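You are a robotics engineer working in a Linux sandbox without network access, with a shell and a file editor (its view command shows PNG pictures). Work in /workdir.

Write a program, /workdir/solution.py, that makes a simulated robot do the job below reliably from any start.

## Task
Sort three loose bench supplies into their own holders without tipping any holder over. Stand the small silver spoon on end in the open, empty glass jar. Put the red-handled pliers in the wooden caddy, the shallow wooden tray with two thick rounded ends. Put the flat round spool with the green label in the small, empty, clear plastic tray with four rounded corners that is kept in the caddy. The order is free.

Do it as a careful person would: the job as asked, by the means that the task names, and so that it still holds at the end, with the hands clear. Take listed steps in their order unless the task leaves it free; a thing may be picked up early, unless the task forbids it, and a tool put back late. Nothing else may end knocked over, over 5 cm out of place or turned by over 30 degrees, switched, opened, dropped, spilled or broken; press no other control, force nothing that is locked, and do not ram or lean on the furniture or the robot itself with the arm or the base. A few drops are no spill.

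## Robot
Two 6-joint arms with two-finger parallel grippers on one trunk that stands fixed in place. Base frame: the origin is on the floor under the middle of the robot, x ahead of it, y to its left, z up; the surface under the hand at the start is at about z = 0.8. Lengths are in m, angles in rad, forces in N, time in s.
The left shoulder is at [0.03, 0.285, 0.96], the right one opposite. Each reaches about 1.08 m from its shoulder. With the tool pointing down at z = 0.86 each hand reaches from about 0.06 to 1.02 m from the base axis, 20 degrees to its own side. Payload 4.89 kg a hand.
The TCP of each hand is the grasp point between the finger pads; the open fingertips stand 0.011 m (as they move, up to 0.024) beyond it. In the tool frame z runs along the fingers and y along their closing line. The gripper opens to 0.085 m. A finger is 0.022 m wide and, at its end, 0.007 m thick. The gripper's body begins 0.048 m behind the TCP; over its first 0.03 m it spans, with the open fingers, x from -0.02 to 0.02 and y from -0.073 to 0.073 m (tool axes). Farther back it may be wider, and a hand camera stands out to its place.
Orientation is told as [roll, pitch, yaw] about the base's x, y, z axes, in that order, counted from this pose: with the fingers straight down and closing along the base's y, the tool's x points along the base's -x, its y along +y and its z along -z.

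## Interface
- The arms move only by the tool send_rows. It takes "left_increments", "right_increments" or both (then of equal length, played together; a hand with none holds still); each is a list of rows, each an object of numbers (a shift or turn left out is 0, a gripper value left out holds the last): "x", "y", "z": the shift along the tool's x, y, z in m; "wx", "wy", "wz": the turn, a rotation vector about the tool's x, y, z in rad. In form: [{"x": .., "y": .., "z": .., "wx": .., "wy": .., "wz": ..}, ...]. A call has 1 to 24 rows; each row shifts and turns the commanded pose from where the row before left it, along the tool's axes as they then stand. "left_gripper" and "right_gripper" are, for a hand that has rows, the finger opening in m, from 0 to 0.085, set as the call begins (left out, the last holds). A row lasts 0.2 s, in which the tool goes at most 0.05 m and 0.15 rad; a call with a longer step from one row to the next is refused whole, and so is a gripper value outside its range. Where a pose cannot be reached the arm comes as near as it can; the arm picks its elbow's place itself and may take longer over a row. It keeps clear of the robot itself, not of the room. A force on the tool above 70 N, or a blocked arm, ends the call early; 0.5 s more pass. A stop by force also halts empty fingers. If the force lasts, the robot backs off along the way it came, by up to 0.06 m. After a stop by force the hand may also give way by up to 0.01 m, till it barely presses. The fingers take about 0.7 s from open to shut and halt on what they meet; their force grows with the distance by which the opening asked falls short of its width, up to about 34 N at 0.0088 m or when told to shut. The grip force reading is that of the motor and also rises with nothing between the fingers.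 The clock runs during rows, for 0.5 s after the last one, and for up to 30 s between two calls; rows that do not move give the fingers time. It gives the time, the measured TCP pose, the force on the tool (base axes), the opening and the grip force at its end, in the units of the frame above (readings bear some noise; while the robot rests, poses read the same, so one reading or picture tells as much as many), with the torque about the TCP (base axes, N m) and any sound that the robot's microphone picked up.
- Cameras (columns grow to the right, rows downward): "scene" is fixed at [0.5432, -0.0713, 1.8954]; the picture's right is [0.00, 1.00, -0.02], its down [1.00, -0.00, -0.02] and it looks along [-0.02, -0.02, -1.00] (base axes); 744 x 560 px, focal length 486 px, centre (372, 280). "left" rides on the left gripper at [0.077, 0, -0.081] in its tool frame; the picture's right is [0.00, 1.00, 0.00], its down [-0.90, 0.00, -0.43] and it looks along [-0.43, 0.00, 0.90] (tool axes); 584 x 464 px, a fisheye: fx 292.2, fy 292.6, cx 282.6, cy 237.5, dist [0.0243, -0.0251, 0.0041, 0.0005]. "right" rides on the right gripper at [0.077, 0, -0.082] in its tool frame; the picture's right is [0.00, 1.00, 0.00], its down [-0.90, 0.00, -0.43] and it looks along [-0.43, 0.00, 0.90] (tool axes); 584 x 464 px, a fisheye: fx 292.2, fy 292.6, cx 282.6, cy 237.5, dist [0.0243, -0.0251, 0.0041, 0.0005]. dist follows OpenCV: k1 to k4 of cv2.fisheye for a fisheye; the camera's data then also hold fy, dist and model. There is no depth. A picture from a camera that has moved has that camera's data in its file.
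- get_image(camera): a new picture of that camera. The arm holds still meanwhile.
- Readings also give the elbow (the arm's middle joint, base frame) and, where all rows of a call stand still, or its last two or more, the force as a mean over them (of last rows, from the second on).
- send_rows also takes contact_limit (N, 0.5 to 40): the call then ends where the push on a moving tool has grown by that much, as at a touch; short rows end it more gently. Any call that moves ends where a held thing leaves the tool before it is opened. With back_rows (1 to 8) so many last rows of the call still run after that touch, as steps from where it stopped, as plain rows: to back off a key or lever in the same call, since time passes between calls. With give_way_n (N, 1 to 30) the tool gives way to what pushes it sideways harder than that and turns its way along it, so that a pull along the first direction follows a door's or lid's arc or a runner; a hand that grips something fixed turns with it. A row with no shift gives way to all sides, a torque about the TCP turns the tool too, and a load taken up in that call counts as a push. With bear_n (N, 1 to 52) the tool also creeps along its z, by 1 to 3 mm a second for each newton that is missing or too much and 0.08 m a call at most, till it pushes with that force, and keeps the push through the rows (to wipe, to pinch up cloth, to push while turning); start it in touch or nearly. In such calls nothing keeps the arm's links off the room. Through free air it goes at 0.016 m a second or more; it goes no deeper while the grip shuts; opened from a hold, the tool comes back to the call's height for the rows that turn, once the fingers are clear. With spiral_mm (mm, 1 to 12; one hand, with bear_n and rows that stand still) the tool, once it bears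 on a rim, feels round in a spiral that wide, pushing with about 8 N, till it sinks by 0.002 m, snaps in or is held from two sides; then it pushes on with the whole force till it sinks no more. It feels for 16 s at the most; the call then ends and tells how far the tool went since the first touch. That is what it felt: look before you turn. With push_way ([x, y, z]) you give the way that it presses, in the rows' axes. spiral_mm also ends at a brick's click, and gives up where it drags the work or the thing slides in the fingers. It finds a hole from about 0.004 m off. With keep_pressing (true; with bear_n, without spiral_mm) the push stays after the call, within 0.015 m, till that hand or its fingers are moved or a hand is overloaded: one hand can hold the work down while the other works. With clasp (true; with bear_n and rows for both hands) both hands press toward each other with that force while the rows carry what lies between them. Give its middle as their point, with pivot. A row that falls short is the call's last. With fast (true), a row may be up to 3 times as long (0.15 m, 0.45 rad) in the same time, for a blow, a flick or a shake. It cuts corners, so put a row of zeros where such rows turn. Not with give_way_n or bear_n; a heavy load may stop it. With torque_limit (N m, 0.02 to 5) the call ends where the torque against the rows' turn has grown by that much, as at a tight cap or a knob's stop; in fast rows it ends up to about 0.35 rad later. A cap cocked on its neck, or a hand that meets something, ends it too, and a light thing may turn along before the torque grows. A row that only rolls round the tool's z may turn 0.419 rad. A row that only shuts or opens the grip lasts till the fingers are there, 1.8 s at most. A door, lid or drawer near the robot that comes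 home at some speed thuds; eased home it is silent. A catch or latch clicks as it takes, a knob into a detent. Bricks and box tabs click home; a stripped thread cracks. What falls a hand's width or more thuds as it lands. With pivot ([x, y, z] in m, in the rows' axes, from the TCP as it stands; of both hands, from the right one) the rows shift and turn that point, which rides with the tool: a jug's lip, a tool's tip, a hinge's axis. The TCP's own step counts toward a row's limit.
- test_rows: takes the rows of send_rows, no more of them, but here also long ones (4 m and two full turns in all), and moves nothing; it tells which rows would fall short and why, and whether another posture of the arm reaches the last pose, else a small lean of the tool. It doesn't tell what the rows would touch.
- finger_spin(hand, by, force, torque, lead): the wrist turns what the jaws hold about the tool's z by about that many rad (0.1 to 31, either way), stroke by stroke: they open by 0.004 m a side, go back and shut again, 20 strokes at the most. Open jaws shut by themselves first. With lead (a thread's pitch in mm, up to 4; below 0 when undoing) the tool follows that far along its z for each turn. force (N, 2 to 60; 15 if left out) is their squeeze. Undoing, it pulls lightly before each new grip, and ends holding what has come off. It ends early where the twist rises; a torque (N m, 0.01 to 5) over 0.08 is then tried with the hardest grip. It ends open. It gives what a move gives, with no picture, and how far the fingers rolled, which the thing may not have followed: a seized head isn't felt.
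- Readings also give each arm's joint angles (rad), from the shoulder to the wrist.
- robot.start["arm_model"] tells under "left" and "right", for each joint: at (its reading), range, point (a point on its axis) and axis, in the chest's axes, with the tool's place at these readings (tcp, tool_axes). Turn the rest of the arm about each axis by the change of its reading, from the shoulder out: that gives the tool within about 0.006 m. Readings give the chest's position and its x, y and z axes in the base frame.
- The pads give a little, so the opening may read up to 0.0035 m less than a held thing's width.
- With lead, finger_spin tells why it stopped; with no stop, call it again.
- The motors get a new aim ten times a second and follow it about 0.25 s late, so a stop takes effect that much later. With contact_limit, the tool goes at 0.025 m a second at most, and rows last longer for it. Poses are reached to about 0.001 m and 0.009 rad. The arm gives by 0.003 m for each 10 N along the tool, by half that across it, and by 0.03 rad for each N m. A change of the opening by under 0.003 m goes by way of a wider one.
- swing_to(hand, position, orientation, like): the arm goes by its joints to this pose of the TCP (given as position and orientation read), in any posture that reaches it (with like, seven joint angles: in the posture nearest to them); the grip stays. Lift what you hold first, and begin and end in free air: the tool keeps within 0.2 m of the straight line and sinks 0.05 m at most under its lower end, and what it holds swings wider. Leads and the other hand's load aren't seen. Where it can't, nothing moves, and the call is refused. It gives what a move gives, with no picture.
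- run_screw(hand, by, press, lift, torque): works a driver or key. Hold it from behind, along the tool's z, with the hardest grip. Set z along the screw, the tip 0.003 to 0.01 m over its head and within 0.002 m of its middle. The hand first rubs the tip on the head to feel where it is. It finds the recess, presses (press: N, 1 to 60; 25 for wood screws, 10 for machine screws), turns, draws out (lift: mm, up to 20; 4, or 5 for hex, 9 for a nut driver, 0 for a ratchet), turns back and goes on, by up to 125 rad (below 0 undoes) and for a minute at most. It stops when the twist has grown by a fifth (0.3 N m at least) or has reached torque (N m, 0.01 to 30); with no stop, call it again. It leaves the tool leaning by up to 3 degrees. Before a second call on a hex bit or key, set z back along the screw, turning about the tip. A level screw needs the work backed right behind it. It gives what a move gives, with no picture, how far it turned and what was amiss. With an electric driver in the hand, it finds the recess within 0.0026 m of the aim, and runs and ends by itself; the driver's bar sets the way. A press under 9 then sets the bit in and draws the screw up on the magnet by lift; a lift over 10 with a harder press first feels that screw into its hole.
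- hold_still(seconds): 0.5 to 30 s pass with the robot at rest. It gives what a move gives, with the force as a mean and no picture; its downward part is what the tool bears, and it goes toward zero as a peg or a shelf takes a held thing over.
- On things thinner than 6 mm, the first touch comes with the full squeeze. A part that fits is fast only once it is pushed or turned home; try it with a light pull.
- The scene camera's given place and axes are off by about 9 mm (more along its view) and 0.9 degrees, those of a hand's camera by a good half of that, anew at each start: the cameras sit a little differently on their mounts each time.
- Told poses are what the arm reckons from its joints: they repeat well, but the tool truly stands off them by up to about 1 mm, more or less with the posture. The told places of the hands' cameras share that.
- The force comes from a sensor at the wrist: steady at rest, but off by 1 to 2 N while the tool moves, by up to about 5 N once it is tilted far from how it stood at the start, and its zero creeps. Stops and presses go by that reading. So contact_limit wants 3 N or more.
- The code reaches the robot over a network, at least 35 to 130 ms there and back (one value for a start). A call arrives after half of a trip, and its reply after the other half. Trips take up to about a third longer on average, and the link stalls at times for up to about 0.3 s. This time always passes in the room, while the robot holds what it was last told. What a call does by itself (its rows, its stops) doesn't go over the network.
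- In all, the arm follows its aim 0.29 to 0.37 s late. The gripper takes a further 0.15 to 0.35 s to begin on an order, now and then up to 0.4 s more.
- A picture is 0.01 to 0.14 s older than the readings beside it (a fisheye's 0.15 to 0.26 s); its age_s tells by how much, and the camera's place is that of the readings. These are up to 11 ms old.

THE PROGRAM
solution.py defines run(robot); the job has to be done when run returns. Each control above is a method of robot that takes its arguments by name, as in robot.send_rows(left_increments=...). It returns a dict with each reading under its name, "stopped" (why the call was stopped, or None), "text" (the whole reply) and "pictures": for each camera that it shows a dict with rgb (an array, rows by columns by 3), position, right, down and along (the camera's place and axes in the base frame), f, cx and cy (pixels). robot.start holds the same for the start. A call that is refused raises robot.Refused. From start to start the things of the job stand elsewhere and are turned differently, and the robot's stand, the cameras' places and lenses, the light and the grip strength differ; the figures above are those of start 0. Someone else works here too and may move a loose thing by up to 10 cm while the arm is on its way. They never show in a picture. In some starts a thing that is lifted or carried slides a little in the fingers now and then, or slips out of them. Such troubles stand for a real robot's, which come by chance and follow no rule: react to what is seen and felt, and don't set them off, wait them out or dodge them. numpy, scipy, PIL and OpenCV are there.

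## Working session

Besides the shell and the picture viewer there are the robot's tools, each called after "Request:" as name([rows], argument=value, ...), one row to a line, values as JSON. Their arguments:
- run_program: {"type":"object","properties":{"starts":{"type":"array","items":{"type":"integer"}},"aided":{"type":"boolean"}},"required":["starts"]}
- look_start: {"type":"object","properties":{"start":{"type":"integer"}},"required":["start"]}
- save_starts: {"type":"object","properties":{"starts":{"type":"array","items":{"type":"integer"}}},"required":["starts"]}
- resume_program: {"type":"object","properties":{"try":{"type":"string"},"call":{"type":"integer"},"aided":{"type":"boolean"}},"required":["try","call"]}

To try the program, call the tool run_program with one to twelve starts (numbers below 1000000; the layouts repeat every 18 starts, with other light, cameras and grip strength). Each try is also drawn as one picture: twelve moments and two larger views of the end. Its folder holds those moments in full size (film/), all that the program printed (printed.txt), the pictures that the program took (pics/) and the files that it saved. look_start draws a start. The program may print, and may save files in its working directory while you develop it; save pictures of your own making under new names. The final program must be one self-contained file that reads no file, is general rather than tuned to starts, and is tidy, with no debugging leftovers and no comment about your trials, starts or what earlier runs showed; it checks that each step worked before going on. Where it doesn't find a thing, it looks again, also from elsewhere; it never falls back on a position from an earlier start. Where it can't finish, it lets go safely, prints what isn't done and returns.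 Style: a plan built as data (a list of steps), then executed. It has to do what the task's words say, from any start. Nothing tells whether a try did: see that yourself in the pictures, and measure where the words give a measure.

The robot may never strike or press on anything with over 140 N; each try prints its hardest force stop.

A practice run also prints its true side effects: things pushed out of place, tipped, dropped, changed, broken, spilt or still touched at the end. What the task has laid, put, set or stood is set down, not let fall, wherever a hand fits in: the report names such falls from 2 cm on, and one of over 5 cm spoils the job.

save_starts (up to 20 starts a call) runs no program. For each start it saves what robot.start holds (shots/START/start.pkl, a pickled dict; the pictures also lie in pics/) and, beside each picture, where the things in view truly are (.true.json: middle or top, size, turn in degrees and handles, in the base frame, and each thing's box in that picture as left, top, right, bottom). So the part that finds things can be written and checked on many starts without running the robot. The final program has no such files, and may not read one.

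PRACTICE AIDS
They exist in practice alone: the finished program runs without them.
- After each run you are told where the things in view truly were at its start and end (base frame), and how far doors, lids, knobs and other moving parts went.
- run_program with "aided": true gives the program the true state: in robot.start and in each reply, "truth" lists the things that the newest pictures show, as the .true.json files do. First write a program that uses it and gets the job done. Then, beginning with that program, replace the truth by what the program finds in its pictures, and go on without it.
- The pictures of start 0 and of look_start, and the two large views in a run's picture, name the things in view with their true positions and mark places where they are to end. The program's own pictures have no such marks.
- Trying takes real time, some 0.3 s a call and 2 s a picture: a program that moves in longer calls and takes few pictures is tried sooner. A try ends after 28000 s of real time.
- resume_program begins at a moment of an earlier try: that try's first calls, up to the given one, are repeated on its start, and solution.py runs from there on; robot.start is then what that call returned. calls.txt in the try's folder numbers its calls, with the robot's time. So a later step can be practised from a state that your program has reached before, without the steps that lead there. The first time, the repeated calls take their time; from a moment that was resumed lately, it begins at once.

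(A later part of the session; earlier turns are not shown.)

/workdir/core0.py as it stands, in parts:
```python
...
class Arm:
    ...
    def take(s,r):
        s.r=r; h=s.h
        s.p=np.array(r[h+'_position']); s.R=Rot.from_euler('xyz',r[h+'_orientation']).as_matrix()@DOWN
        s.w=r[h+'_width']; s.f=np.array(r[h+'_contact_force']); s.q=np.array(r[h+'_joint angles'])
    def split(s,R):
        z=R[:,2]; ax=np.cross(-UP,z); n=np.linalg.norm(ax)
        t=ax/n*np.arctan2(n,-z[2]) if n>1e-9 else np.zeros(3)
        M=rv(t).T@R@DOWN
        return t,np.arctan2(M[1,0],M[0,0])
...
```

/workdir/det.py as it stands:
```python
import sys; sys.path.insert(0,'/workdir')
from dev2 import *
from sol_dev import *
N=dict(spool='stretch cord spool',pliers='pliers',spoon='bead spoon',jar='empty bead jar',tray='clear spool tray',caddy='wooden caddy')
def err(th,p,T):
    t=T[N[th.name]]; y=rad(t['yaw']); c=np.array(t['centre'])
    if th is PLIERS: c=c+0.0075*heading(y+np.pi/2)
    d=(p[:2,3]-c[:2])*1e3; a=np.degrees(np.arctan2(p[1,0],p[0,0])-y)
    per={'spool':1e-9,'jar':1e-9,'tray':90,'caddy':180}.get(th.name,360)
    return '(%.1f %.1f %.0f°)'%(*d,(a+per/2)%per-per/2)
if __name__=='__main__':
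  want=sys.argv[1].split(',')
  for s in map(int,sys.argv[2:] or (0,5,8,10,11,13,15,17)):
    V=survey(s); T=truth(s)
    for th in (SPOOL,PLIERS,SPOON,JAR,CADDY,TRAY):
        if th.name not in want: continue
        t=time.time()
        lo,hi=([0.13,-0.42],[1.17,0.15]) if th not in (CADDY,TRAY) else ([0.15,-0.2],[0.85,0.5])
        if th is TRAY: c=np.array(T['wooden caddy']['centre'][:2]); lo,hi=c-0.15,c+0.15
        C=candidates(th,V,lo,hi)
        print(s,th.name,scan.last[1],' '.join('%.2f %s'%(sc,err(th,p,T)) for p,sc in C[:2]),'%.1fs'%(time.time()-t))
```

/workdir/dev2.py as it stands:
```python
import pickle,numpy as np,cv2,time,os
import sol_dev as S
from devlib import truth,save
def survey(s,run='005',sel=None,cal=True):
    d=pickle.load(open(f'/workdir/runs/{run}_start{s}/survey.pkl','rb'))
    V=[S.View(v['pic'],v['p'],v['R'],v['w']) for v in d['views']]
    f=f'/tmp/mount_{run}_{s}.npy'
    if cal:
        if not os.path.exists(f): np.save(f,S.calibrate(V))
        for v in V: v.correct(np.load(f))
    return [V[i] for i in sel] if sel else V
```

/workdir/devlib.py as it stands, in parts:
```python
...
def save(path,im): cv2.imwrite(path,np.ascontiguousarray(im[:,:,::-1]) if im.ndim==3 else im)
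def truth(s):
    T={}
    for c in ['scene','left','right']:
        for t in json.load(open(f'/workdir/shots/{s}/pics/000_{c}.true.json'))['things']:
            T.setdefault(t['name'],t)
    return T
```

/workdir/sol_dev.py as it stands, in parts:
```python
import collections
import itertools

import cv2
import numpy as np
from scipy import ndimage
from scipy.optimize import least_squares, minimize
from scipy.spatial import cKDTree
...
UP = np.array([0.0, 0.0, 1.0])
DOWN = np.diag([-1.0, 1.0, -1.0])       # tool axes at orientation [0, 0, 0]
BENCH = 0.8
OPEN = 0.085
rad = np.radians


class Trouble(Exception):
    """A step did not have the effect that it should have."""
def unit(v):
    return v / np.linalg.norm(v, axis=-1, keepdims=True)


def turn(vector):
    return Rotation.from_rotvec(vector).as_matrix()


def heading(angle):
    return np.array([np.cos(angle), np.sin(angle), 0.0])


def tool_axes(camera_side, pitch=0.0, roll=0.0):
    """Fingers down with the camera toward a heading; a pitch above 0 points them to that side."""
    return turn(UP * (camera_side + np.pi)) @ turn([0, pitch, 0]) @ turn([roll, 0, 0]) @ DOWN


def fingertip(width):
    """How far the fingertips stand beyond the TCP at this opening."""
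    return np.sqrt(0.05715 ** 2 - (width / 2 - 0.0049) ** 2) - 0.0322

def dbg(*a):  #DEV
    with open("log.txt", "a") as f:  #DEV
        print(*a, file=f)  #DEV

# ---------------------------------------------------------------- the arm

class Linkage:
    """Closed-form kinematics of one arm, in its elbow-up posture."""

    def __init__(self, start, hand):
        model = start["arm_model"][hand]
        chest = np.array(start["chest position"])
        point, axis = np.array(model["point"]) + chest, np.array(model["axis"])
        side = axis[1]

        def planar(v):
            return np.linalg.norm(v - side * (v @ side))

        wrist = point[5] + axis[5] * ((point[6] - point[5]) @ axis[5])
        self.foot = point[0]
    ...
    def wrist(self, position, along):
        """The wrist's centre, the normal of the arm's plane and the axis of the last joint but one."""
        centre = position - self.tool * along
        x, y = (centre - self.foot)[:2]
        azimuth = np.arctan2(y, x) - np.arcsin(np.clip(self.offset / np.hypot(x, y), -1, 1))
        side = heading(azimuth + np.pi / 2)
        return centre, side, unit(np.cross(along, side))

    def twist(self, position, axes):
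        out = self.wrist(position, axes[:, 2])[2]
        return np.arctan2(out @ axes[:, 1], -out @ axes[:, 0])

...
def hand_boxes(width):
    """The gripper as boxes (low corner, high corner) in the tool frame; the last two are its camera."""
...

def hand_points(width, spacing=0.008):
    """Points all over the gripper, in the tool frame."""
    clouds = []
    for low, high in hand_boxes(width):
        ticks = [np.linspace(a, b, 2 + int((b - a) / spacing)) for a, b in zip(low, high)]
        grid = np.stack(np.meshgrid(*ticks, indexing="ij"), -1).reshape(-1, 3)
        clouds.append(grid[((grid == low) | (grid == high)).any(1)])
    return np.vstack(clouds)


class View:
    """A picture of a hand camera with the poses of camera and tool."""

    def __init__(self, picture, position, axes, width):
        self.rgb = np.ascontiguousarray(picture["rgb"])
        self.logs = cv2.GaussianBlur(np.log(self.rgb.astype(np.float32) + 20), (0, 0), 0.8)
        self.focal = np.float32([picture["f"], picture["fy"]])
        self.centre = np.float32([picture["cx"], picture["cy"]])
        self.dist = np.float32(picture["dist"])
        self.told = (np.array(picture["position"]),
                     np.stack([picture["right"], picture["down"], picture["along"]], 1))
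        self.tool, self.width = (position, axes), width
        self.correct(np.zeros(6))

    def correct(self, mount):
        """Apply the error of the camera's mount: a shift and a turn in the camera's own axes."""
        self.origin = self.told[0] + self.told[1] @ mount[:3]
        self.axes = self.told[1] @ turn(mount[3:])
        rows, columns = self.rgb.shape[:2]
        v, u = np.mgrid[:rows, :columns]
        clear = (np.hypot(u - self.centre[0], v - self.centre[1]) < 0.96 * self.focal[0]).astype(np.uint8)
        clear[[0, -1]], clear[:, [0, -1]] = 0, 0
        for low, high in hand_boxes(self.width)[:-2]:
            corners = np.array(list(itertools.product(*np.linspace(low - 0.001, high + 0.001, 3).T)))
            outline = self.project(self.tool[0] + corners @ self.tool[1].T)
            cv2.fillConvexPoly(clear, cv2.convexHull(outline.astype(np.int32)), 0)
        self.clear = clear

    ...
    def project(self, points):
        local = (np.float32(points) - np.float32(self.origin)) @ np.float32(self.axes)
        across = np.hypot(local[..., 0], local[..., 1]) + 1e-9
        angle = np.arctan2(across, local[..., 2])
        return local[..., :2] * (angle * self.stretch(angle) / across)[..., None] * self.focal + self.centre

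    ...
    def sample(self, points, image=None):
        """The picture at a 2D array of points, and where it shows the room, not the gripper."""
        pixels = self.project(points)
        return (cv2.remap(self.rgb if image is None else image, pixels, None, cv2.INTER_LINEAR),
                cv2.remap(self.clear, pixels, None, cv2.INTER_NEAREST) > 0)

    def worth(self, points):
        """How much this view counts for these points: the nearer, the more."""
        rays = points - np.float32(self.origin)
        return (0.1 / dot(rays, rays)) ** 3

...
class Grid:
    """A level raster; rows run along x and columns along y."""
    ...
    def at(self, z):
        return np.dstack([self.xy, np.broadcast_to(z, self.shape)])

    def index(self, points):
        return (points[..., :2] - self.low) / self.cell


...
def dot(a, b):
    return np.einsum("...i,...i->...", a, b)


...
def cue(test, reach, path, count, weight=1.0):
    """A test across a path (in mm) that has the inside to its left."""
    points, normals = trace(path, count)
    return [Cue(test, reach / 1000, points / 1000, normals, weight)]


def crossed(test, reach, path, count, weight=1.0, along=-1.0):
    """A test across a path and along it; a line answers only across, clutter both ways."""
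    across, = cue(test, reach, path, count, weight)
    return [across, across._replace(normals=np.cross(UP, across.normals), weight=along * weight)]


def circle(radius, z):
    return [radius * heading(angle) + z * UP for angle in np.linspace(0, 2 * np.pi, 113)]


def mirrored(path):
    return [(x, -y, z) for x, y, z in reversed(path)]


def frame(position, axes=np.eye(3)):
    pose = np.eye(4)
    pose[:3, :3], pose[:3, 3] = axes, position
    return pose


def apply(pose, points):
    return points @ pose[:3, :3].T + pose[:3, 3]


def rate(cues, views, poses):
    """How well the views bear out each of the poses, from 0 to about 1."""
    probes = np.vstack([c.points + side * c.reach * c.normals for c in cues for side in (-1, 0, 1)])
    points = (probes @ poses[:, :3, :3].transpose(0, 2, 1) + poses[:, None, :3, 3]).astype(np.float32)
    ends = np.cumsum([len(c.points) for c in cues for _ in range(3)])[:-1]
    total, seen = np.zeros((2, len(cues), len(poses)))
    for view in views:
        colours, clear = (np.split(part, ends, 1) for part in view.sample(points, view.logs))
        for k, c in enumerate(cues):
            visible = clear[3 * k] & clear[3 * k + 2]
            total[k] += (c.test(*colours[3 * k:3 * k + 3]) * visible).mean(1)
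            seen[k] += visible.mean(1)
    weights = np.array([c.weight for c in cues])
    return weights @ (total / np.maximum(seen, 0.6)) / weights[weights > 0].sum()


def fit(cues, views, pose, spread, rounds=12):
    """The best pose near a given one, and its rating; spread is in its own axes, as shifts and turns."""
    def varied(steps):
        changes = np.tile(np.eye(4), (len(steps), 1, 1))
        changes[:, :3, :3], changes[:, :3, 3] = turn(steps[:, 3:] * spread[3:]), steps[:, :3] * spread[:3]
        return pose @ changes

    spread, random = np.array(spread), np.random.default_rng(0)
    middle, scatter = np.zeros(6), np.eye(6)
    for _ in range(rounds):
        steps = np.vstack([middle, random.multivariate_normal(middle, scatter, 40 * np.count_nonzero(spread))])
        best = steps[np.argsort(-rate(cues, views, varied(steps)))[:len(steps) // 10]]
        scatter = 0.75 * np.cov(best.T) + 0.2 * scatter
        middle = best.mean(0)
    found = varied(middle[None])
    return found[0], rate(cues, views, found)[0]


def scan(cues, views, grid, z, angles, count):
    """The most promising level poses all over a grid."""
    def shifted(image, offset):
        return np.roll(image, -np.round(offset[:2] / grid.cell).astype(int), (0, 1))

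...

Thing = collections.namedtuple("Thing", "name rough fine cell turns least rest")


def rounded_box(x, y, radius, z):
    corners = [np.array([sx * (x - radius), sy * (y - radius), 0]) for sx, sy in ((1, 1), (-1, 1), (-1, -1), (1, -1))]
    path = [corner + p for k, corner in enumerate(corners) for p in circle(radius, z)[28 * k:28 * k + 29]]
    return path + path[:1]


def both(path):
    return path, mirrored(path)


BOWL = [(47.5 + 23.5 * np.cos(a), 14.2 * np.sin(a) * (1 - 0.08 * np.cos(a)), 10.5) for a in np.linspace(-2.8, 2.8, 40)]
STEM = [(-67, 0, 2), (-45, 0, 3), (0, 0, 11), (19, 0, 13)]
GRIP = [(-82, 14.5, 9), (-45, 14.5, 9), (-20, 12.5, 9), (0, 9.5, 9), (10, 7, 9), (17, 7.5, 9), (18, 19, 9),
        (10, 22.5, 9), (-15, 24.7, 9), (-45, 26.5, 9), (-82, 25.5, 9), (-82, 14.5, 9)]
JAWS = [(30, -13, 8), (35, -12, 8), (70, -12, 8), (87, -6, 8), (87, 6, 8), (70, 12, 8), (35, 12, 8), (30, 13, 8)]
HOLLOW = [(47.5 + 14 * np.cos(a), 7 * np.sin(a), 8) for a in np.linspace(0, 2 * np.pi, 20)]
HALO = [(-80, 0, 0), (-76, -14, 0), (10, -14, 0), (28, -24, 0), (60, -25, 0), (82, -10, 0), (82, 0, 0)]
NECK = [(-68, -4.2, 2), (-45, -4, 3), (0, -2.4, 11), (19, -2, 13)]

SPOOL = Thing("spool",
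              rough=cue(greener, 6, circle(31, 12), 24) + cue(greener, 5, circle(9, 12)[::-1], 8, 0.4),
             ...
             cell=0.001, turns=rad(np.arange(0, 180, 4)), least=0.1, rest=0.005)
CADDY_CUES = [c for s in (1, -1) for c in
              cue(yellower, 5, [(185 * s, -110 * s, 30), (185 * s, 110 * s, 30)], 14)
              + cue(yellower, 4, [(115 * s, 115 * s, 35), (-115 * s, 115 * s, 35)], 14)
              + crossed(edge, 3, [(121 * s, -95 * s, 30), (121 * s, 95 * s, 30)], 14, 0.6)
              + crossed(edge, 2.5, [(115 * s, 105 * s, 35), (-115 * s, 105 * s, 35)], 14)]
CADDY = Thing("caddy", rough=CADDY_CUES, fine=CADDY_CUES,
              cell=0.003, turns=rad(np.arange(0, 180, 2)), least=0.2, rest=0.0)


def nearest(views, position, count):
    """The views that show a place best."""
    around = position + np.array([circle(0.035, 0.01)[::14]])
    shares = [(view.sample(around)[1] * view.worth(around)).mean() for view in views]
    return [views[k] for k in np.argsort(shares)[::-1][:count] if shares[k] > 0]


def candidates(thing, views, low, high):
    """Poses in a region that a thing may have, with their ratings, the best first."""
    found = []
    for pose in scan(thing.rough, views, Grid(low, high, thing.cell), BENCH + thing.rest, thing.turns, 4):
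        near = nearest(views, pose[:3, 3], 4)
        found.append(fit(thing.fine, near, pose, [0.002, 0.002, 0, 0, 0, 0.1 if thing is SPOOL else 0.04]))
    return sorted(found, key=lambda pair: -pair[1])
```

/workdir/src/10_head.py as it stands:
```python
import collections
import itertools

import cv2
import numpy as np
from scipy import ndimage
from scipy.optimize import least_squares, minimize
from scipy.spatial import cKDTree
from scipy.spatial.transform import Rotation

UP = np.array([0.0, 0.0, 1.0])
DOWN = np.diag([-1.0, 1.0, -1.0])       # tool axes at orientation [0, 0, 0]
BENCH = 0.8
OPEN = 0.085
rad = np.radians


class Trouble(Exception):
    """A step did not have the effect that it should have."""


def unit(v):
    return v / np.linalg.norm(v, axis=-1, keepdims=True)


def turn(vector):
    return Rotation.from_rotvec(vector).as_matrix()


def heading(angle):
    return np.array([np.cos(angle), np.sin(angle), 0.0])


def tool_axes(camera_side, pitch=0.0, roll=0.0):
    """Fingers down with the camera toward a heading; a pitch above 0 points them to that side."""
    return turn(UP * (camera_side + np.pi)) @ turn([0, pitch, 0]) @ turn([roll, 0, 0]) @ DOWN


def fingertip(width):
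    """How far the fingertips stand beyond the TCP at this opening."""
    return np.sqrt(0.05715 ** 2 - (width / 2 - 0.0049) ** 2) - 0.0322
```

```bash
cd /workdir && python - <<'E'
p='src/10_head.py'; s=open(p).read()
s=s.replace("import collections\nimport itertools\n","import collections\nimport dataclasses\nimport functools\nimport itertools\n")
s=s.replace("from scipy.optimize import least_squares, minimize","from scipy.optimize import least_squares")
s=s.replace('''def tool_axes(''','''def frame(position, axes=np.eye(3)):
    pose = np.eye(4)
    pose[:3, :3], pose[:3, 3] = axes, position
    return pose


def shifted(pose, offset):
    return frame(pose[:3, 3] + offset, pose[:3, :3])


def apply(pose, points):
    return points @ pose[:3, :3].T + pose[:3, 3]


def yaw(pose):
    return np.arctan2(pose[1, 0], pose[0, 0])


def tool_axes(''')
s=s.replace("rad = np.radians\n","rad = np.radians\ninv = np.linalg.inv\n")
open(p,'w').write(s)

p='src/50_fit.py'; s=open(p).read()
a=s.index("def frame("); b=s.index("def rate(")
s=s[:a]+s[b:]
s=s.replace("def shifted(image, offset):","def moved(image, offset):").replace("shifted(","moved(")
s=s.replace("best = steps[np.argsort(-rate(cues, views, varied(steps)))[:len(steps) // 10]]",
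 "merit = rate(cues, views, varied(steps)) - 0.002 * dot(steps, steps)\n        best = steps[np.argsort(-merit)[:len(steps) // 10]]")
open(p,'w').write(s)

p='src/30_view.py'; s=open(p).read()
a=s.index("def hand_points("); b=s.index("class View:")
s=s[:a]+'''@functools.lru_cache(None)
def hand_points(width):
    """Points all over the gripper, in the tool frame."""
    clouds = []
    for low, high in hand_boxes(width):
        spacing = 0.007 if high[2] > -0.02 else 0.014
        ticks = [np.linspace(a, b, 2 + int((b - a) / spacing)) for a, b in zip(low, high)]
        grid = np.stack(np.meshgrid(*ticks, indexing="ij"), -1).reshape(-1, 3)
        clouds.append(grid[((grid == low) | (grid == high)).sum(1) >= 1])
    return np.vstack(clouds)


'''+s[b:]
s=s.replace("def __init__(self, picture, position, axes, width):","def __init__(self, picture, tool, width, mount):")
s=s.replace("self.tool, self.width = (position, axes), width\n        self.correct(np.zeros(6))","self.tool, self.width = tool, width\n        self.correct(mount)")
s=s.replace("self.project(self.tool[0] + corners @ self.tool[1].T)","self.project(apply(self.tool, corners))")
s=s.replace('''    def index(self, points):
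        return (points[..., :2] - self.low) / self.cell
''','''    def cells(self, points):
        index = np.clip(np.round((points[..., :2] - self.low) / self.cell).astype(int), 0, np.array(self.shape) - 1)
        return index[..., 0], index[..., 1]
''')
open(p,'w').write(s)

p='src/20_arm.py'; s=open(p).read()
a=s.index("    def twist(self")
s=s[:a]+'''    def twist(self, pose):
        out = self.wrist(pose[:3, 3], pose[:3, 2])[2]
        return np.arctan2(out @ pose[:3, 1], -out @ pose[:3, 0])

    def line(self, start, goal, step):
        """Poses along a straight line of the TCP, on which the last joint turns evenly."""
        first, last = self.twist(start), self.twist(goal)
        length = np.linalg.norm(goal[:3, 3] - start[:3, 3])
        swing = np.hypot(last - first, 2 * np.tan(np.arccos(np.clip(start[:3, 2] @ goal[:3, 2], -0.9, 1)) / 2))
        poses = []
        for u in np.linspace(0, 1, 2 + int(max(length / step, (swing + 2 * length) / min(0.13, 5 * step)))):
            between = start + u * (goal - start)
            along, twist = unit(between[:3, 2]), first + u * (last - first)
            out = self.wrist(between[:3, 3], along)[2]
            x = -out * np.cos(twist) - np.cross(along, out) * np.sin(twist)
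            poses.append(frame(between[:3, 3], np.stack([x, np.cross(along, x), along], 1)))
        return poses

    def spheres(self, pose):
        """Centres of spheres that cover forearm and wrist at this tool pose; None if it is out of reach."""
        along = pose[:3, 2]
        centre, side, out = self.wrist(pose[:3, 3], along)
        inner = centre - self.knuckle * out
        end = inner - self.offset * side
        span = np.linalg.norm(end - self.foot)
        if (not 0.2 < span < self.upper + self.fore - 0.008 or not -0.85 < along @ side < 0.95
                or abs(self.twist(pose)) > self.twist_limit or side[0] > self.OUTWARD
                or np.hypot(*(centre - self.foot)[:2]) < 0.27):
            return None
        line = (end - self.foot) / span
        near = (span ** 2 + self.upper ** 2 - self.fore ** 2) / (2 * span)
        elbow = self.foot + line * near + np.cross(line, side) * np.sqrt(self.upper ** 2 - near ** 2)
        links = [(elbow, end), (end - 0.03 * side, inner), (inner - 0.02 * out, centre),
                 (centre - 0.02 * along, centre + 0.1 * along)]
        return np.vstack([np.linspace(a, b, 7) for a, b in links])


class Arm:
    """Moves one hand and keeps its latest readings."""

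    def __init__(self, robot, hand):
        self.robot, self.hand = robot, hand
        self.linkage = Linkage(robot.start, hand)
        self.read(robot.start)

    def read(self, reply):
        self.pose = frame(reply[self.hand + "_position"],
                          Rotation.from_euler("xyz", reply[self.hand + "_orientation"]).as_matrix() @ DOWN)
        self.width = reply[self.hand + "_width"]
        self.stopped = reply["stopped"]
        self.reply = reply  #DEV

    def send(self, rows, width=None, **options):
        options[self.hand + "_increments"] = rows
        if width is not None:
            options[self.hand + "_gripper"] = float(np.clip(width, 0, OPEN))
        self.read(self.robot.send_rows(**options))

    def move(self, *goals, step=0.04, width=None, touch=None):
        """Go through the goals on straight lines; tells whether the move was stopped, as by a touch."""
        poses = [self.pose]
        for goal in goals:
            poses += self.linkage.line(poses[-1], goal, step)[1:]
        changes = [inv(a) @ b for a, b in zip(poses, poses[1:])]
        rows = [dict(zip(("x", "y", "z", "wx", "wy", "wz"),
                         map(float, [*change[:3, 3], *Rotation.from_matrix(change[:3, :3]).as_rotvec()])))
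                for change in changes]
        options = {"contact_limit": touch} if touch else {}
        for first in range(0, len(rows), 24):
            self.send(rows[first:first + 24], width, **options)
            if self.stopped:
                break
        dbg("  move", self.hand[0], len(rows), "touch" if touch else "", np.round(self.pose[:3, 3], 4), "err", np.round((self.pose - poses[-1])[:3, 3] * 1e3, 1), np.round(Rotation.from_matrix((self.pose @ inv(poses[-1]))[:3, :3]).as_rotvec(), 3), "w", self.width, "F", self.reply[self.hand + "_contact_force"], "t", self.reply["clock"], (self.stopped or "")[:110], heard(self.reply))  #DEV
        return bool(self.stopped)

    def grip(self, width):
        self.send([{}], width)
        dbg("  grip", round(width, 4), "->", self.width, self.reply[self.hand + "_grip_force"], "F", self.reply[self.hand + "_contact_force"], "t", self.reply["clock"], self.stopped or "", heard(self.reply))  #DEV

    def picture(self):
        """A picture from the hand's camera, once the arm has come to rest."""
        self.read(self.robot.hold_still(seconds=0.5))
        return self.robot.get_image(camera=self.hand)["pictures"][self.hand]
'''
s=s.replace('''    """Closed-form kinematics of one arm, in its elbow-up posture."""
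''','''    """Closed-form kinematics of one arm, in its elbow-up posture."""

    RADIUS = 0.047
    OUTWARD = 0.25      # turned farther to the right, the shoulder's housing stands out over the bench
''')
open(p,'w').write(s)

open('src/15_dev.py','w').write('''def dbg(*a):  #DEV
    with open("log.txt", "a") as f:  #DEV
        print(*a, file=f)  #DEV
def heard(reply):  #DEV
    return [l[:150] for l in reply["text"].split("\\n") if "sound" in l or "short" in l or "heard" in l] or ""  #DEV
def show(pose):  #DEV
    return "%s %s" % (np.round(pose[:3, 3] * 1e3, 1), np.round(Rotation.from_matrix(pose[:3, :3]).as_euler("xyz", degrees=True), 1))  #DEV
def dump(name, data):  #DEV
    import pickle  #DEV
    pickle.dump(data, open(name + ".pkl", "wb"))  #DEV
np.set_printoptions(suppress=True, linewidth=200)  #DEV
''')

p='src/40_map.py'; s=open(p).read()
s+='''

ROOM = Grid((0.0, -0.7), (1.3, 0.6), 0.002)


def height_map(points):
    heights = np.zeros(ROOM.shape, np.float32)
    np.maximum.at(heights, ROOM.cells(points), points[:, 2])
    return heights


def solid_relief(points, views):
    """Heights over the bench; the outlines of tall things are filled, and what was not seen counts as tall."""
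    heights = height_map(points[points[:, 2] > BENCH + 0.006])
    disc = cv2.getStructuringElement(cv2.MORPH_ELLIPSE, (21, 21))
    for level in BENCH + np.arange(0.07, 0.2, 0.01):
        filled = ndimage.binary_fill_holes(cv2.dilate(np.uint8(heights >= level), disc))
        heights = np.maximum(heights, level * cv2.erode(np.uint8(filled), disc))
    seen = sum(view.sample(ROOM.at(BENCH + 0.1))[1] for view in views)
    return np.where(seen < 3, np.maximum(heights, BENCH + 0.15), heights)


class Space:
    """Distances to the columns of a height map."""

    TOPS = np.float32(BENCH + np.r_[0.01:0.0599:0.005, 0.06:0.21:0.01])

    def __init__(self, heights):
        self.gaps = ROOM.cell * np.dstack([
            np.minimum(cv2.distanceTransform(np.uint8(heights <= below + 1e-4), cv2.DIST_L2, 5), 500)
            for below in (BENCH, *self.TOPS[:-1])])

    def clearance(self, points):
        above = np.maximum(np.float32(points[..., 2:]) - self.TOPS, 0)
        return np.sqrt((self.gaps[ROOM.cells(points)] ** 2 + above ** 2).min(-1))

    def floor_clearance(self, points):
        return self.gaps[..., 0][ROOM.cells(points)]
'''
open(p,'w').write(s)

p='src/60_things.py'; s=open(p).read()
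a=s.index("Thing = collections"); b=s.index("def rounded_box")
s=s[:a]+'''@dataclasses.dataclass(eq=False)
class Thing:
    name: str
    rough: list         # cues that answer from some way off
    fine: list
    least: float        # the rating from which it counts as found
    body: np.ndarray    # points that fill it
    turns: np.ndarray   # the headings to try
    cell: float = 0.002
    rest: float = BENCH


'''+s[b:]
a=s.index("SPOOL = Thing")
s=s[:a]+'''CADDY_CUES = [c for s in (1, -1) for c in
              cue(yellower, 5, [(185 * s, -110 * s, 30), (185 * s, 110 * s, 30)], 14)
              + cue(yellower, 4, [(115 * s, 115 * s, 35), (-115 * s, 115 * s, 35)], 14)
              + crossed(edge, 3, [(121 * s, -95 * s, 30), (121 * s, 95 * s, 30)], 14, 0.6)
              + crossed(edge, 2.5, [(115 * s, 105 * s, 35), (-115 * s, 105 * s, 35)], 14)]
CADDY_FLOOR, CADDY_INSIDE = BENCH + 0.005, np.array([0.121, 0.105])
JAR_FLOOR, JAR_HEIGHT = 0.004, 0.078
TRAY_HEIGHT = 0.013

SPOOL = Thing(
    "spool",
    rough=cue(greener, 6, circle(31, 12), 24) + cue(greener, 5, circle(9, 12)[::-1], 8, 0.4),
    fine=crossed(light, 3, circle(28.3, 12), 28, along=1) + cue(greener, 2, circle(32, 12), 28, 0.7),
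    least=0.2, body=filled((circle(32.5, 0), 12)), turns=np.zeros(1))
PLIERS = Thing(
    "pliers",
    rough=[c for side in both(GRIP) for c in cue(redder, 4, side, 24)] + crossed(edge, 3, JAWS, 14),
    fine=[c for side in both(GRIP) for c in cue(redder, 2, side, 40)] + crossed(edge, 2, JAWS, 30),
    least=0.33, body=filled((GRIP[6:11] + mirrored(GRIP[6:11]) + JAWS[::-1], 17)), turns=rad(np.arange(0, 360, 5)))
SPOON = Thing(
    "spoon",
    rough=crossed(edge, 2, BOWL, 24, 2) + crossed(stripe, 6, STEM, 16, 0.7)
    + crossed(busy, 3, HOLLOW, 8, 0.5, 1) + crossed(busy, 3, HALO + mirrored(HALO), 24, -0.6, 1),
    fine=crossed(edge, 1.3, BOWL, 40, 2) + crossed(stripe, 5.5, STEM, 24, 0.4) + cue(other_hue, 8, BOWL, 16, -0.4)
    + [c for side in both(NECK) for c in crossed(edge, 1.2, side, 16, 0.3)]
    + crossed(busy, 3, HOLLOW, 16, 0.5, 1) + crossed(busy, 2.5, HALO + mirrored(HALO), 40, -0.6, 1),
    least=0.26, body=filled((NECK + BOWL + mirrored(NECK), 13)), turns=rad(np.arange(0, 360, 5)), cell=0.0018)
JAR = Thing(
    "jar",
    rough=crossed(faint_stripe, 3, circle(23.7, 62), 24)
    + cue(tinted, 3, circle(29.5, 6), 24, 0.5) + cue(tinted, 3, circle(29.5, 48), 24, 0.5),
    fine=crossed(faint_stripe, 2.5, circle(23.7, 62), 48)
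    + cue(tinted, 2, circle(29.5, 6), 36, 0.5) + cue(tinted, 2, circle(29.5, 48), 36, 0.5),
    least=0.19, body=filled((circle(31, 0), 60), (circle(25, 0), 78)), turns=np.zeros(1), cell=0.0015)
TRAY = Thing(
    "tray",
    rough=crossed(light, 3, rounded_box(35.3, 34.3, 11, 13), 48),
    fine=crossed(light, 2, rounded_box(35.3, 34.3, 11, 13), 80),
    least=0.09, body=filled((rounded_box(36.5, 35.5, 12, 0), 13)), turns=rad(np.arange(0, 180, 4)),
    cell=0.001, rest=CADDY_FLOOR)
CADDY = Thing(
    "caddy", rough=CADDY_CUES, fine=CADDY_CUES, least=0.3, turns=rad(np.arange(0, 180, 2)), cell=0.003,
    body=filled(*[([(s * x0, s * y0, 0), (s * x1, s * y0, 0), (s * x1, s * y1, 0), (s * x0, s * y1, 0)], top)
                  for s in (1, -1) for x0, x1, y0, y1, top in
                  ((-121, 121, 105, 115, 35), (121, 185, -120, 120, 45), (128, 178, -120, 120, 56))]))


def nearest(views, position, count):
    """The views that show a place best."""
    around = position + np.array([circle(0.035, 0.01)[::14]])
    shares = [(view.sample(around)[1] * view.worth(around)).mean() for view in views]
    return [views[k] for k in np.argsort(shares)[::-1][:count] if shares[k] > 0]


def settle(thing, views, pose, shift=0.002):
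    """The level pose near a given one that fits best, and its rating."""
    spread = [shift, shift, 0, 0, 0, {SPOOL: 0.1, JAR: 0}.get(thing, 0.04)]
    return fit(thing.fine, nearest(views, pose[:3, 3], 4), pose, spread)


def candidates(thing, views, low, high):
    """Poses in a region that a thing may have, with their ratings."""
    poses = scan(thing.rough, views, Grid(low, high, thing.cell), thing.rest, thing.turns, 7 if thing is SPOON else 4)
    return [settle(thing, views, pose) for pose in poses]
'''
s=s.replace('''def both(path):''','''def filled(*prisms):
    """Points on the top and the bottom of prisms, each given as an outline and a height."""
    clouds = []
    for outline, height in prisms:
        mask = cv2.fillPoly(np.zeros((400, 400), np.uint8), [np.int32(np.round(outline)[:, 1::-1] + 200)], 1)
        spots = np.argwhere(mask) - 200
        clouds += [np.c_[spots, np.full(len(spots), z)] for z in (0, height)]
    return np.vstack(clouds) / 1000


def both(path):''')
s=s.replace("filled((GRIP[6:11] + mirrored(GRIP[6:11]) + JAWS[::-1], 17))","filled((GRIP[6:11] + mirrored(GRIP[6:11]) + JAWS, 17))")
open(p,'w').write(s)
E
cat > src/70_plan.py <<'E'

# ---------------------------------------------------------------- ways to take and to put

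Grasp = collections.namedtuple("Grasp", "cost pose opening width direct")
HOVER = 0.07
BLOCKED = np.inf


def grasp_at(x, side, pitch, width, height):
    """The tool's pose in a thing's frame that pinches it at x, with the shut fingertips at this height."""
    axes, tip = tool_axes(side, pitch), fingertip(width)
    position = [x, 0, 0] - axes @ [-0.006 * np.clip(pitch / rad(25), -1, 1), 0, tip - 0.003]
    position[2] = height + tip * np.cos(pitch) + 0.011 * abs(np.sin(pitch))
    return frame(position, axes)


def spool_grasps():
    for side, (opening, cost) in itertools.product(rad(np.arange(0, 360, 15)), ((0.083, 0), (0.073, 2))):
        yield Grasp(cost, grasp_at(0, side, 0, 0.064, 0.006), opening, 0.064, True)


def pliers_grasps():
    sites = ((0.002, 0.045, 0), (-0.02, 0.049, 1.5), (-0.042, 0.052, 4))
    for (x, width, cost), side, pitch, skew, slack in itertools.product(
            sites, (0, 180), range(-40, 51, 10), (0, -6, 6, -12, 12), (0.022, 0.012)):
        cost += (pitch / 20) ** 2 + (skew / 7) ** 2 + side / 360 + (slack < 0.02)
        yield Grasp(cost, grasp_at(x, rad(side + skew), rad(pitch), width, 0.003), width + slack, width, True)


def spoon_grasps():
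    """The spoon can go into the jar if it is held by the stem, with the hand leaning away from the bowl."""
    for x, side, pitch, skew in itertools.product((-0.022, -0.03, -0.008, 0.008), (0, 180), range(-30, 41, 7),
                                                  (0, -6, 6, -12, 12)):
        direct = x < -0.02 and side == 0 and pitch > 10
        cost = (skew / 7) ** 2 + (((pitch - 26) / 12) ** 2 + (x < -0.025) if direct else (pitch / 20) ** 2 + 8)
        yield Grasp(cost, grasp_at(x, rad(side + skew), rad(pitch), 0.006, 0.0), 0.024, 0.006, direct)


GRASPS = {thing: sorted(ways(), key=lambda grasp: grasp.cost)
          for thing, ways in ((SPOOL, spool_grasps), (PLIERS, pliers_grasps), (SPOON, spoon_grasps))}


def crowding(gap, ample=0.015):
    return BLOCKED if gap < 0.002 else (max(0.0, ample - gap) / 0.005) ** 2


def backed(tool, distance):
    return shifted(tool, -distance * tool[:3, 2])


def cheapest(options):
    return min(options, key=lambda option: option[0], default=(BLOCKED, None))


class Planner:
    """Chooses poses and ways of the hand that keep clear of everything but the thing that it handles."""

    def __init__(self, linkage, relief, poses, thing=None):
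        self.linkage, self.poses, self.thing = linkage, poses, thing
        bodies = [apply(pose, other.body) for other, pose in poses.items() if other is not thing]
        self.space = Space(np.maximum(relief, height_map(np.vstack(bodies))))
        self.outline = None if thing is None else thing.body[::max(1, len(thing.body) // 250) | 1]

    def gap(self, tool, width, grasp=None):
        """The least distance from the arm, the hand and what it holds to anything else."""
        spheres = self.linkage.spheres(tool)
        if spheres is None:
            return -1.0
        local = hand_points(round(width, 3))
        points = apply(tool, local)
        gaps = [self.space.clearance(points).min(), points[local[:, 2] < -0.02, 2].min() - BENCH,
                np.minimum(self.space.clearance(spheres), spheres[:, 2] - BENCH).min() - self.linkage.RADIUS - 0.01]
        if grasp is not None:
            points = apply(tool @ inv(grasp), self.outline)
            gaps += [self.space.clearance(points).min(), points[:, 2].min() - BENCH]
        return min(gaps)

    def approach_cost(self, tool, width, way=None):
        """How awkward it is to bring the hand to a pose, along the fingers or along another way."""
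        gap = self.gap(tool, width)
        for offset in [] if gap < 0 else [-HOVER * tool[:3, 2]] + ([] if way is None else [way]):
            gap = min(gap, *(self.gap(shifted(tool, share * offset), width) for share in (0.35, 1)))
        return crowding(gap) + 0.03 * self.linkage.twist(tool) ** 2

    def route(self, start, goal, width, grasp=None):
        """The lowest clear way to a goal: up, across and down."""
        def raised(pose, z):
            pose = shifted(pose, UP * (z - pose[2, 3]))
            inward = unit((self.linkage.foot - pose[:3, 3]) * [1, 1, 0])
            tries = (shifted(pose, inward * pull) for pull in np.arange(0, 0.1, 0.01))
            return next((each for each in tries if self.linkage.spheres(each) is not None), pose)

        for z in max(start[2, 3], goal[2, 3]) + np.arange(0, 0.3, 0.015):
            corners = [raised(start, z), raised(goal, z)]
            if all(self.gap(pose, width, grasp) > 0.017 for pose in self.linkage.line(*corners, 0.02)):
                return [*corners, goal]
        raise Trouble("there is no clear way for the hand")

    def spool_places(self, grasp):
        """In the tray, with the fingers in two of its corners."""
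        tray = self.poses[TRAY]
        for corner in rad(np.arange(45, 360, 90)):
            yield 0, frame(tray[:3, 3] + 0.03 * UP, turn(UP * (yaw(tray) + corner - yaw(grasp)))), 0.03 * UP

    def pliers_places(self, grasp):
        """On the caddy's floor, where there is most room."""
        caddy, spots = self.poses[CADDY], []
        shifts = np.mgrid[-0.06:0.061:0.004, -0.08:0.081:0.004, CADDY_FLOOR - BENCH:1].reshape(3, -1).T
        for angle in rad(np.arange(0, 360, 5)):
            points = self.outline @ turn(UP * angle).T + shifts[:, None]
            inside = (abs(points[..., :2]) < CADDY_INSIDE).all((1, 2))
            gaps = self.space.floor_clearance(apply(caddy, points[inside]))
            costs = 1.5 * (np.maximum(0.012 - gaps.min(1), 0) / 0.005) ** 2 + 60 * (gaps < 0.002).mean(1)
            spots += [(cost, caddy @ frame(shift, turn(UP * angle)), HOVER * UP)
                      for cost, shift in zip(costs, shifts[inside]) if cost < 12]
        return sorted(spots, key=lambda spot: spot[0])[:300]

    def spoon_places(self, grasp):
        """Bowl down on the jar's floor, leaning a little, with the stem through the middle of the neck."""
        jar = self.poses[JAR][:3, 3]
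        for bearing, (lean, cost) in itertools.product(rad(np.arange(0, 360, 10)), ((rad(13), 0), (rad(18), 2))):
            axes = turn(UP * bearing) @ turn([0, np.pi / 2 + lean, 0])
            tip = jar + UP * JAR_FLOOR + axes[:, 0] * [1, 1, 0] * 0.056
            yield cost, frame(tip - axes @ [0.071, 0, 0.008], axes), -0.095 * axes[:, 0]

    def place(self, grasp, width):
        """The cost of the best pose in the thing's holder, that pose, and the way back out."""
        places = {SPOOL: self.spool_places, PLIERS: self.pliers_places, SPOON: self.spoon_places}[self.thing]
        best = (BLOCKED, None, None)
        for cost, pose, way in places(grasp):
            if cost < best[0]:
                best = cheapest([best, (cost + self.approach_cost(pose @ grasp, width + 0.006, way), pose, way)])
        return best

    def spare_place(self, grasp, width, spots, marks):
        """A bare spot of the bench, between the given ones, from which the thing is easy to take."""
        random, ideal, options = np.random.default_rng(0), GRASPS[self.thing][0], []
        for shares in random.dirichlet(np.full(len(spots), 0.5), 2500):
            pose = frame(shares @ spots, turn(UP * random.uniform(0, 2 * np.pi)))
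            points = apply(pose, self.outline)
            room = min(self.space.floor_clearance(points).min(), marks.query(points[::3, :2])[0].min() + 0.005)
            if room > 0.01 and len(options) < 250:
                distance = np.linalg.norm(pose[:3, 3] - self.poses[self.thing][:3, 3])
                options.append((crowding(room, 0.025) + 5 * distance + self.approach_cost(pose @ grasp, width + 0.015)
                                + 2 * self.approach_cost(pose @ ideal.pose, ideal.opening), pose))
        return cheapest(options)

    def grasp(self):
        """The best grasp; it is not direct if the thing has to be set aside and taken anew."""
        best, tried = (BLOCKED, None), 0
        options = ((grasp.cost + self.approach_cost(self.poses[self.thing] @ grasp.pose, grasp.opening), grasp)
                   for grasp in GRASPS[self.thing])
        options = sorted((option for option in options if option[0] < BLOCKED), key=lambda option: option[0])
        for cost, grasp in [option for option in options if option[1].direct][:5]:
            if cost < best[0] - 4:
                best = cheapest([best, (cost + self.place(grasp.pose, grasp.width)[0], grasp)])
        dbg("  grasp options", len(options), "direct", round(best[0], 1), "any", options and round(options[0][0], 1))  #DEV
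        if options and best[0] > options[0][0] + 14:
            best = (options[0][0], options[0][1]._replace(direct=False))
        if best[1] is None:
            raise Trouble(f"the hand cannot get at the {self.thing.name}")
        return best[1]
E
sed -i 's/        best, tried = (BLOCKED, None), 0/        best = (BLOCKED, None)/' src/70_plan.py
sed -i "s/S.View(v\['pic'\],v\['p'\],v\['R'\],v\['w'\])/S.View(v['pic'],S.frame(v['p'],v['R']),v['w'],np.zeros(6))/" dev2.py
./build.sh; cat > /tmp/o.py <<'E'
import sys; sys.path.insert(0,'/workdir')
from dev2 import *
from sol_dev import *
import sol_dev
from det import N
sol_dev.dbg=print
def tposes(s):
    T=truth(s); P={}
    for th in (SPOOL,PLIERS,SPOON,JAR,CADDY,TRAY):
        t=T[N[th.name]]; y=rad(t['yaw']); c=np.array(t['centre'])
        if th is PLIERS: c=c+0.0075*heading(y+np.pi/2)
        c[2]=th.rest; P[th]=frame(c,turn(UP*y))
    return P
print(len(hand_points(0.05)))
ims=[]
for s in map(int,sys.argv[1:]):
    V=survey(s); P=tposes(s); pts=np.load(f'/tmp/pts{s}.npy')
    for th in (SPOOL,PLIERS,SPOON,JAR):
        b=apply(P[th],th.body[::7]); pts=pts[(cKDTree(b[:,:2]).query(pts[:,:2])[0]>0.012)|(pts[:,2]>b[:,2].max()+0.015)]
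    loc=apply(inv(P[CADDY]),pts); pts=pts[(abs(loc[:,:2])>[0.195,0.127]).any(1)|((abs(loc[:,:2])<CADDY_INSIDE-0.012).all(1)&(pts[:,2]>0.813))]
    t=time.time(); R=solid_relief(pts,V); L=Linkage(pickle.load(open(f'shots/{s}/start.pkl','rb')),'right')
    H=np.maximum(R,height_map(np.vstack([apply(p,th.body) for th,p in P.items()])))
    ims.append(cv2.applyColorMap(np.uint8(np.clip((H-0.79)/0.17*255,0,255)),cv2.COLORMAP_TURBO)[40:600,60:600,::-1])
    for th in (SPOOL,PLIERS,SPOON):
        t=time.time(); pl=Planner(L,R,P,th)
        try: g=pl.grasp()
        except Trouble as e: print(e); continue
        c,pose,way=pl.place(g.pose,g.width)
        print(s,th.name,'cost %.1f'%g.cost,g.direct,show(g.pose),'gap %.4f'%pl.gap(P[th]@g.pose,g.opening),'place %.1f'%c,pose is not None and (show(inv(P[CADDY])@pose if th is PLIERS else pose),round(pl.gap(pose@g.pose,g.width+.006),4)),'%.1fs'%(time.time()-t))
        if th is not SPOON: del P[th]
while len(ims)%3: ims.append(0*ims[0])
save('/tmp/m.png',np.vstack([np.hstack(ims[i:i+3]) for i in range(0,len(ims),3)]))
E
ls /tmp/pts*.npy; python /tmp/o.py 0 8 11 13 15 17
```

```text
/tmp/pts0.npy
/tmp/pts10.npy
/tmp/pts11.npy
/tmp/pts13.npy
/tmp/pts15.npy
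/tmp/pts17.npy
/tmp/pts5.npy
/tmp/pts8.npy
1302
  grasp options 46 direct inf any 0.0
0 spool cost 0.0 False [ 0.   0.  24.1] [180.   0. 135.] gap 0.0199 place inf False 0.3s
  grasp options 72 direct 5.9 any 5.1
0 pliers cost 3.2 True [ 1.1  0.2 26.7] [180. -10. -12.] gap 0.0081 place 0.8 ('[24. 52.  5.] [  0.   0. 165.]', np.float32(0.0109)) 2.9s
  grasp options 178 direct inf any 8.2
0 spoon cost 8.0 False [-7.7 -0.  25.3] [180.   2.  -0.] gap 0.0155 place inf False 0.6s
  grasp options 46 direct inf any 0.0
8 spool cost 0.0 False [ 0.   0.  24.1] [-180.    0. -150.] gap 0.0246 place inf False 0.4s
  grasp options 206 direct 1.4 any 0.0
8 pliers cost 0.0 True [ 2.   0.  25.2] [180.   0.  -0.] gap 0.0309 place 1.4 ('[28. 52.  5.] [  0.   0. -15.]', np.float32(0.0101)) 3.9s
  grasp options 249 direct inf any 8.1
8 spoon cost 8.0 False [-21.7  -0.   25.3] [180.   2.  -0.] gap 0.0172 place inf False 0.6s
  grasp options 46 direct inf any 0.0
11 spool cost 0.0 False [ 0.   0.  24.1] [180.   0. 180.] gap 0.0187 place inf False 0.2s
  grasp options 403 direct 1.1 any 0.1
11 pliers cost 0.0 True [ 2.   0.  25.2] [180.   0.  -0.] gap 0.0494 place 1.0 ('[24. 52.  5.] [  0.   0. 175.]', np.float32(0.0101)) 3.5s
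  grasp options 73 direct 9.1 any 4.8
11 spoon cost 3.1 True [-39.4  -1.   26.2] [180. -40.   6.] gap 0.0085 place 4.3 ('[ 661.  -226.4  875. ] [-180.   77.  -90.]', np.float32(0.0048)) 0.7s
  grasp options 42 direct inf any 0.0
13 spool cost 0.0 False [ 0.   0.  24.1] [180.   0.  75.] gap 0.0160 place inf False 0.3s
  grasp options 46 direct 10.0 any 4.3
13 pliers cost 5.5 True [-43.6   0.   26.4] [180.  20. 180.] gap 0.0264 place 4.5 ('[36. 32.  5.] [  0.   0. -35.]', np.float32(0.0047)) 6.1s
  grasp options 380 direct inf any 0.2
13 spoon cost 0.0 False [-26.2   0.   27.2] [180. -26.  -0.] gap 0.0220 place inf False 0.8s
  grasp options 42 direct inf any 0.0
15 spool cost 0.0 False [ 0.   0.  24.1] [ 180.    0. -165.] gap 0.0196 place inf False 0.2s
  grasp options 333 direct 1.8 any 0.0
15 pliers cost 0.0 True [ 2.   0.  25.2] [180.   0.  -0.] gap 0.0152 place 1.7 ('[24. 52.  5.] [  0.   0. 175.]', np.float32(0.0085)) 5.1s
  grasp options 72 direct inf any 9.8
15 spoon cost 9.3 False [11.5 -0.  27.2] [180.  23.  -0.] gap 0.0114 place inf False 0.8s
  grasp options 44 direct inf any 0.0
17 spool cost 0.0 False [ 0.   0.  24.1] [180.   0. -45.] gap 0.0204 place inf False 0.3s
  grasp options 286 direct inf any 0.0
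17 pliers cost 0.0 False [ 2.   0.  25.2] [180.   0.  -0.] gap 0.0408 place inf False 7.4s
  grasp options 87 direct inf any 8.2
17 spoon cost 8.0 False [ 8.3 -0.  25.3] [180.   2.  -0.] gap 0.0188 place inf False 0.8s
```

View /tmp/m.png

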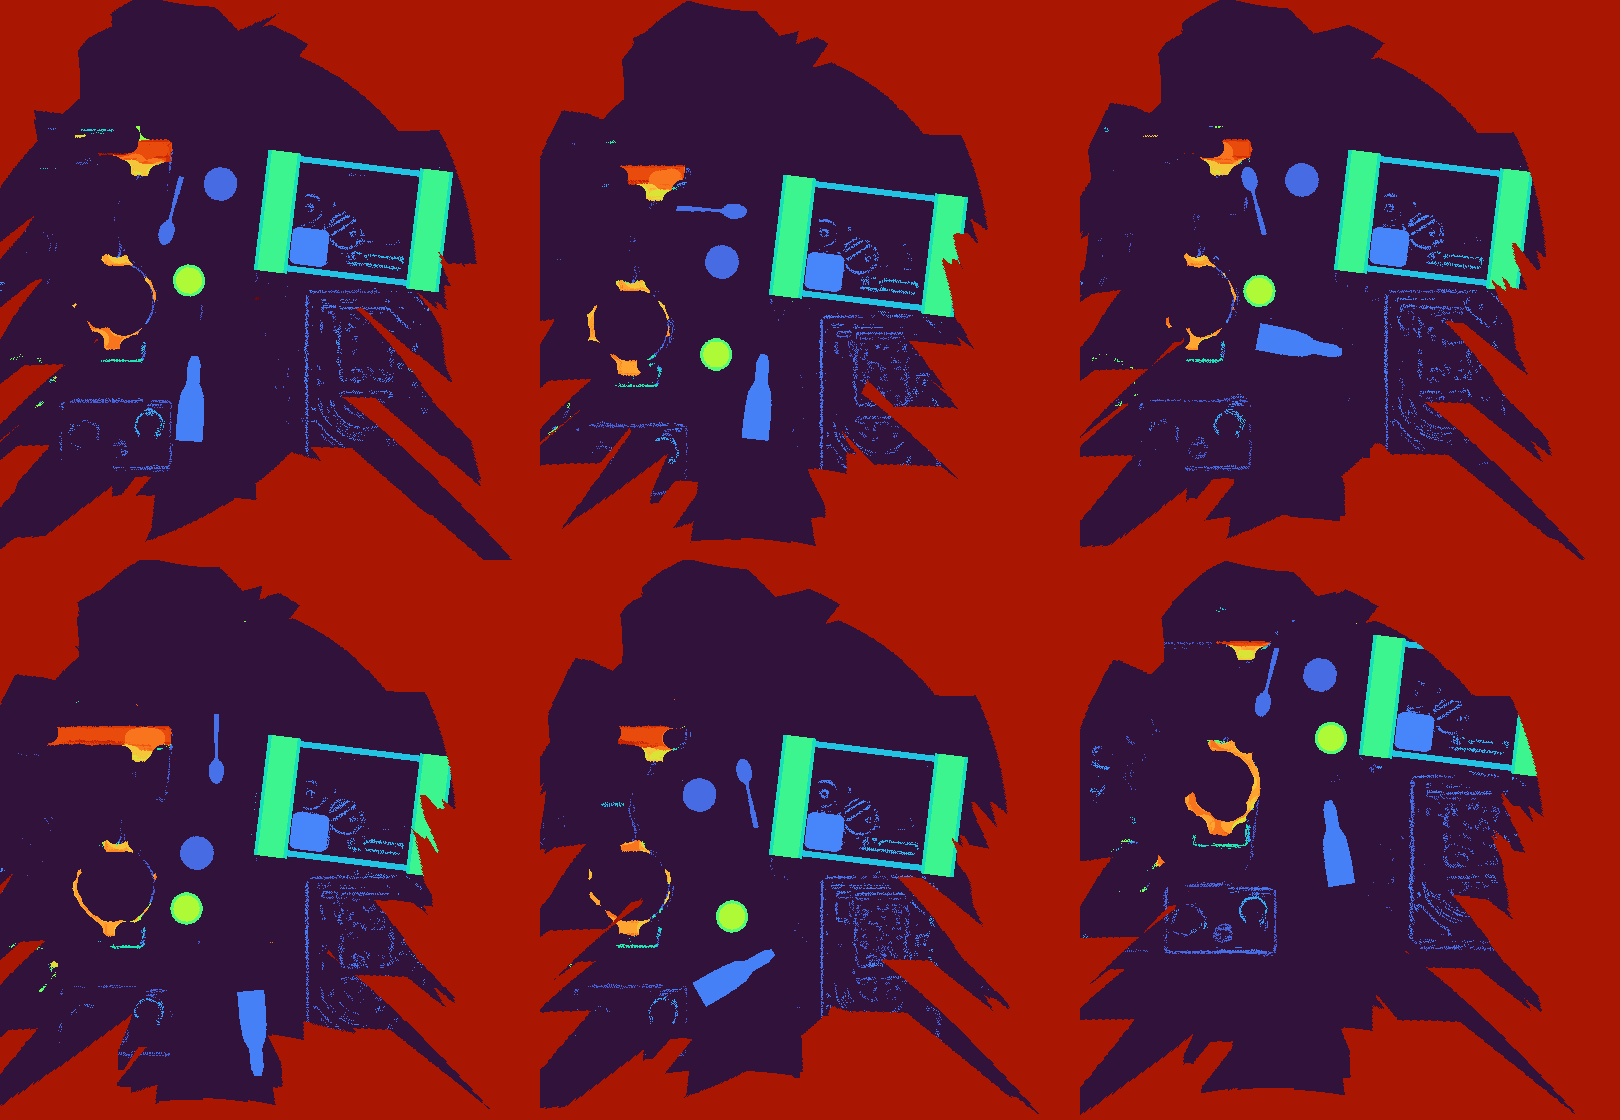

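```bash
cd /workdir && cat > /tmp/o1.py <<'E'
import sys; sys.path.insert(0,'/workdir')
from dev2 import *
from sol_dev import *
rows=[]
def show2(V,c,z,half,n):
    c=np.array([*c,z]); g=Grid.around(c,half,half/110); ims=[]
    for v in nearest(V,c,n):
        im=v.sample(g.at(z))[0][:220,:220].copy()
        for k in np.arange(-5,6)*0.02/half*110+110:
            if 0<=k<220: im[int(k),::4]=im[::4,int(k)]=(255,0,0) if abs(k-110)<1 else (0,0,255)
        ims.append(im)
    return ims
for s in (0,8,11,13,15,17):
    V=survey(s); cx,cy=truth(s)['wooden caddy']['centre'][:2]
    rows.append(np.hstack(show2(V,(cx-0.145,cy-0.365),0.94,0.1,4)+show2(V,(cx+0.16,cy-0.476),0.918,0.14,4)))
save('/tmp/m.png',np.vstack(rows))
E
python /tmp/o1.py
```

```text
Traceback (most recent call last):
  File "/tmp/o1.py", line 16, in <module>
    save('/tmp/m.png',np.vstack(rows))
                      ~~~~~~~~~^^^^^^
ValueError: all the input array dimensions except for the concatenation axis must match exactly, but along dimension 1, the array at index 0 has size 1760 and the array at index 4 has size 1540
```

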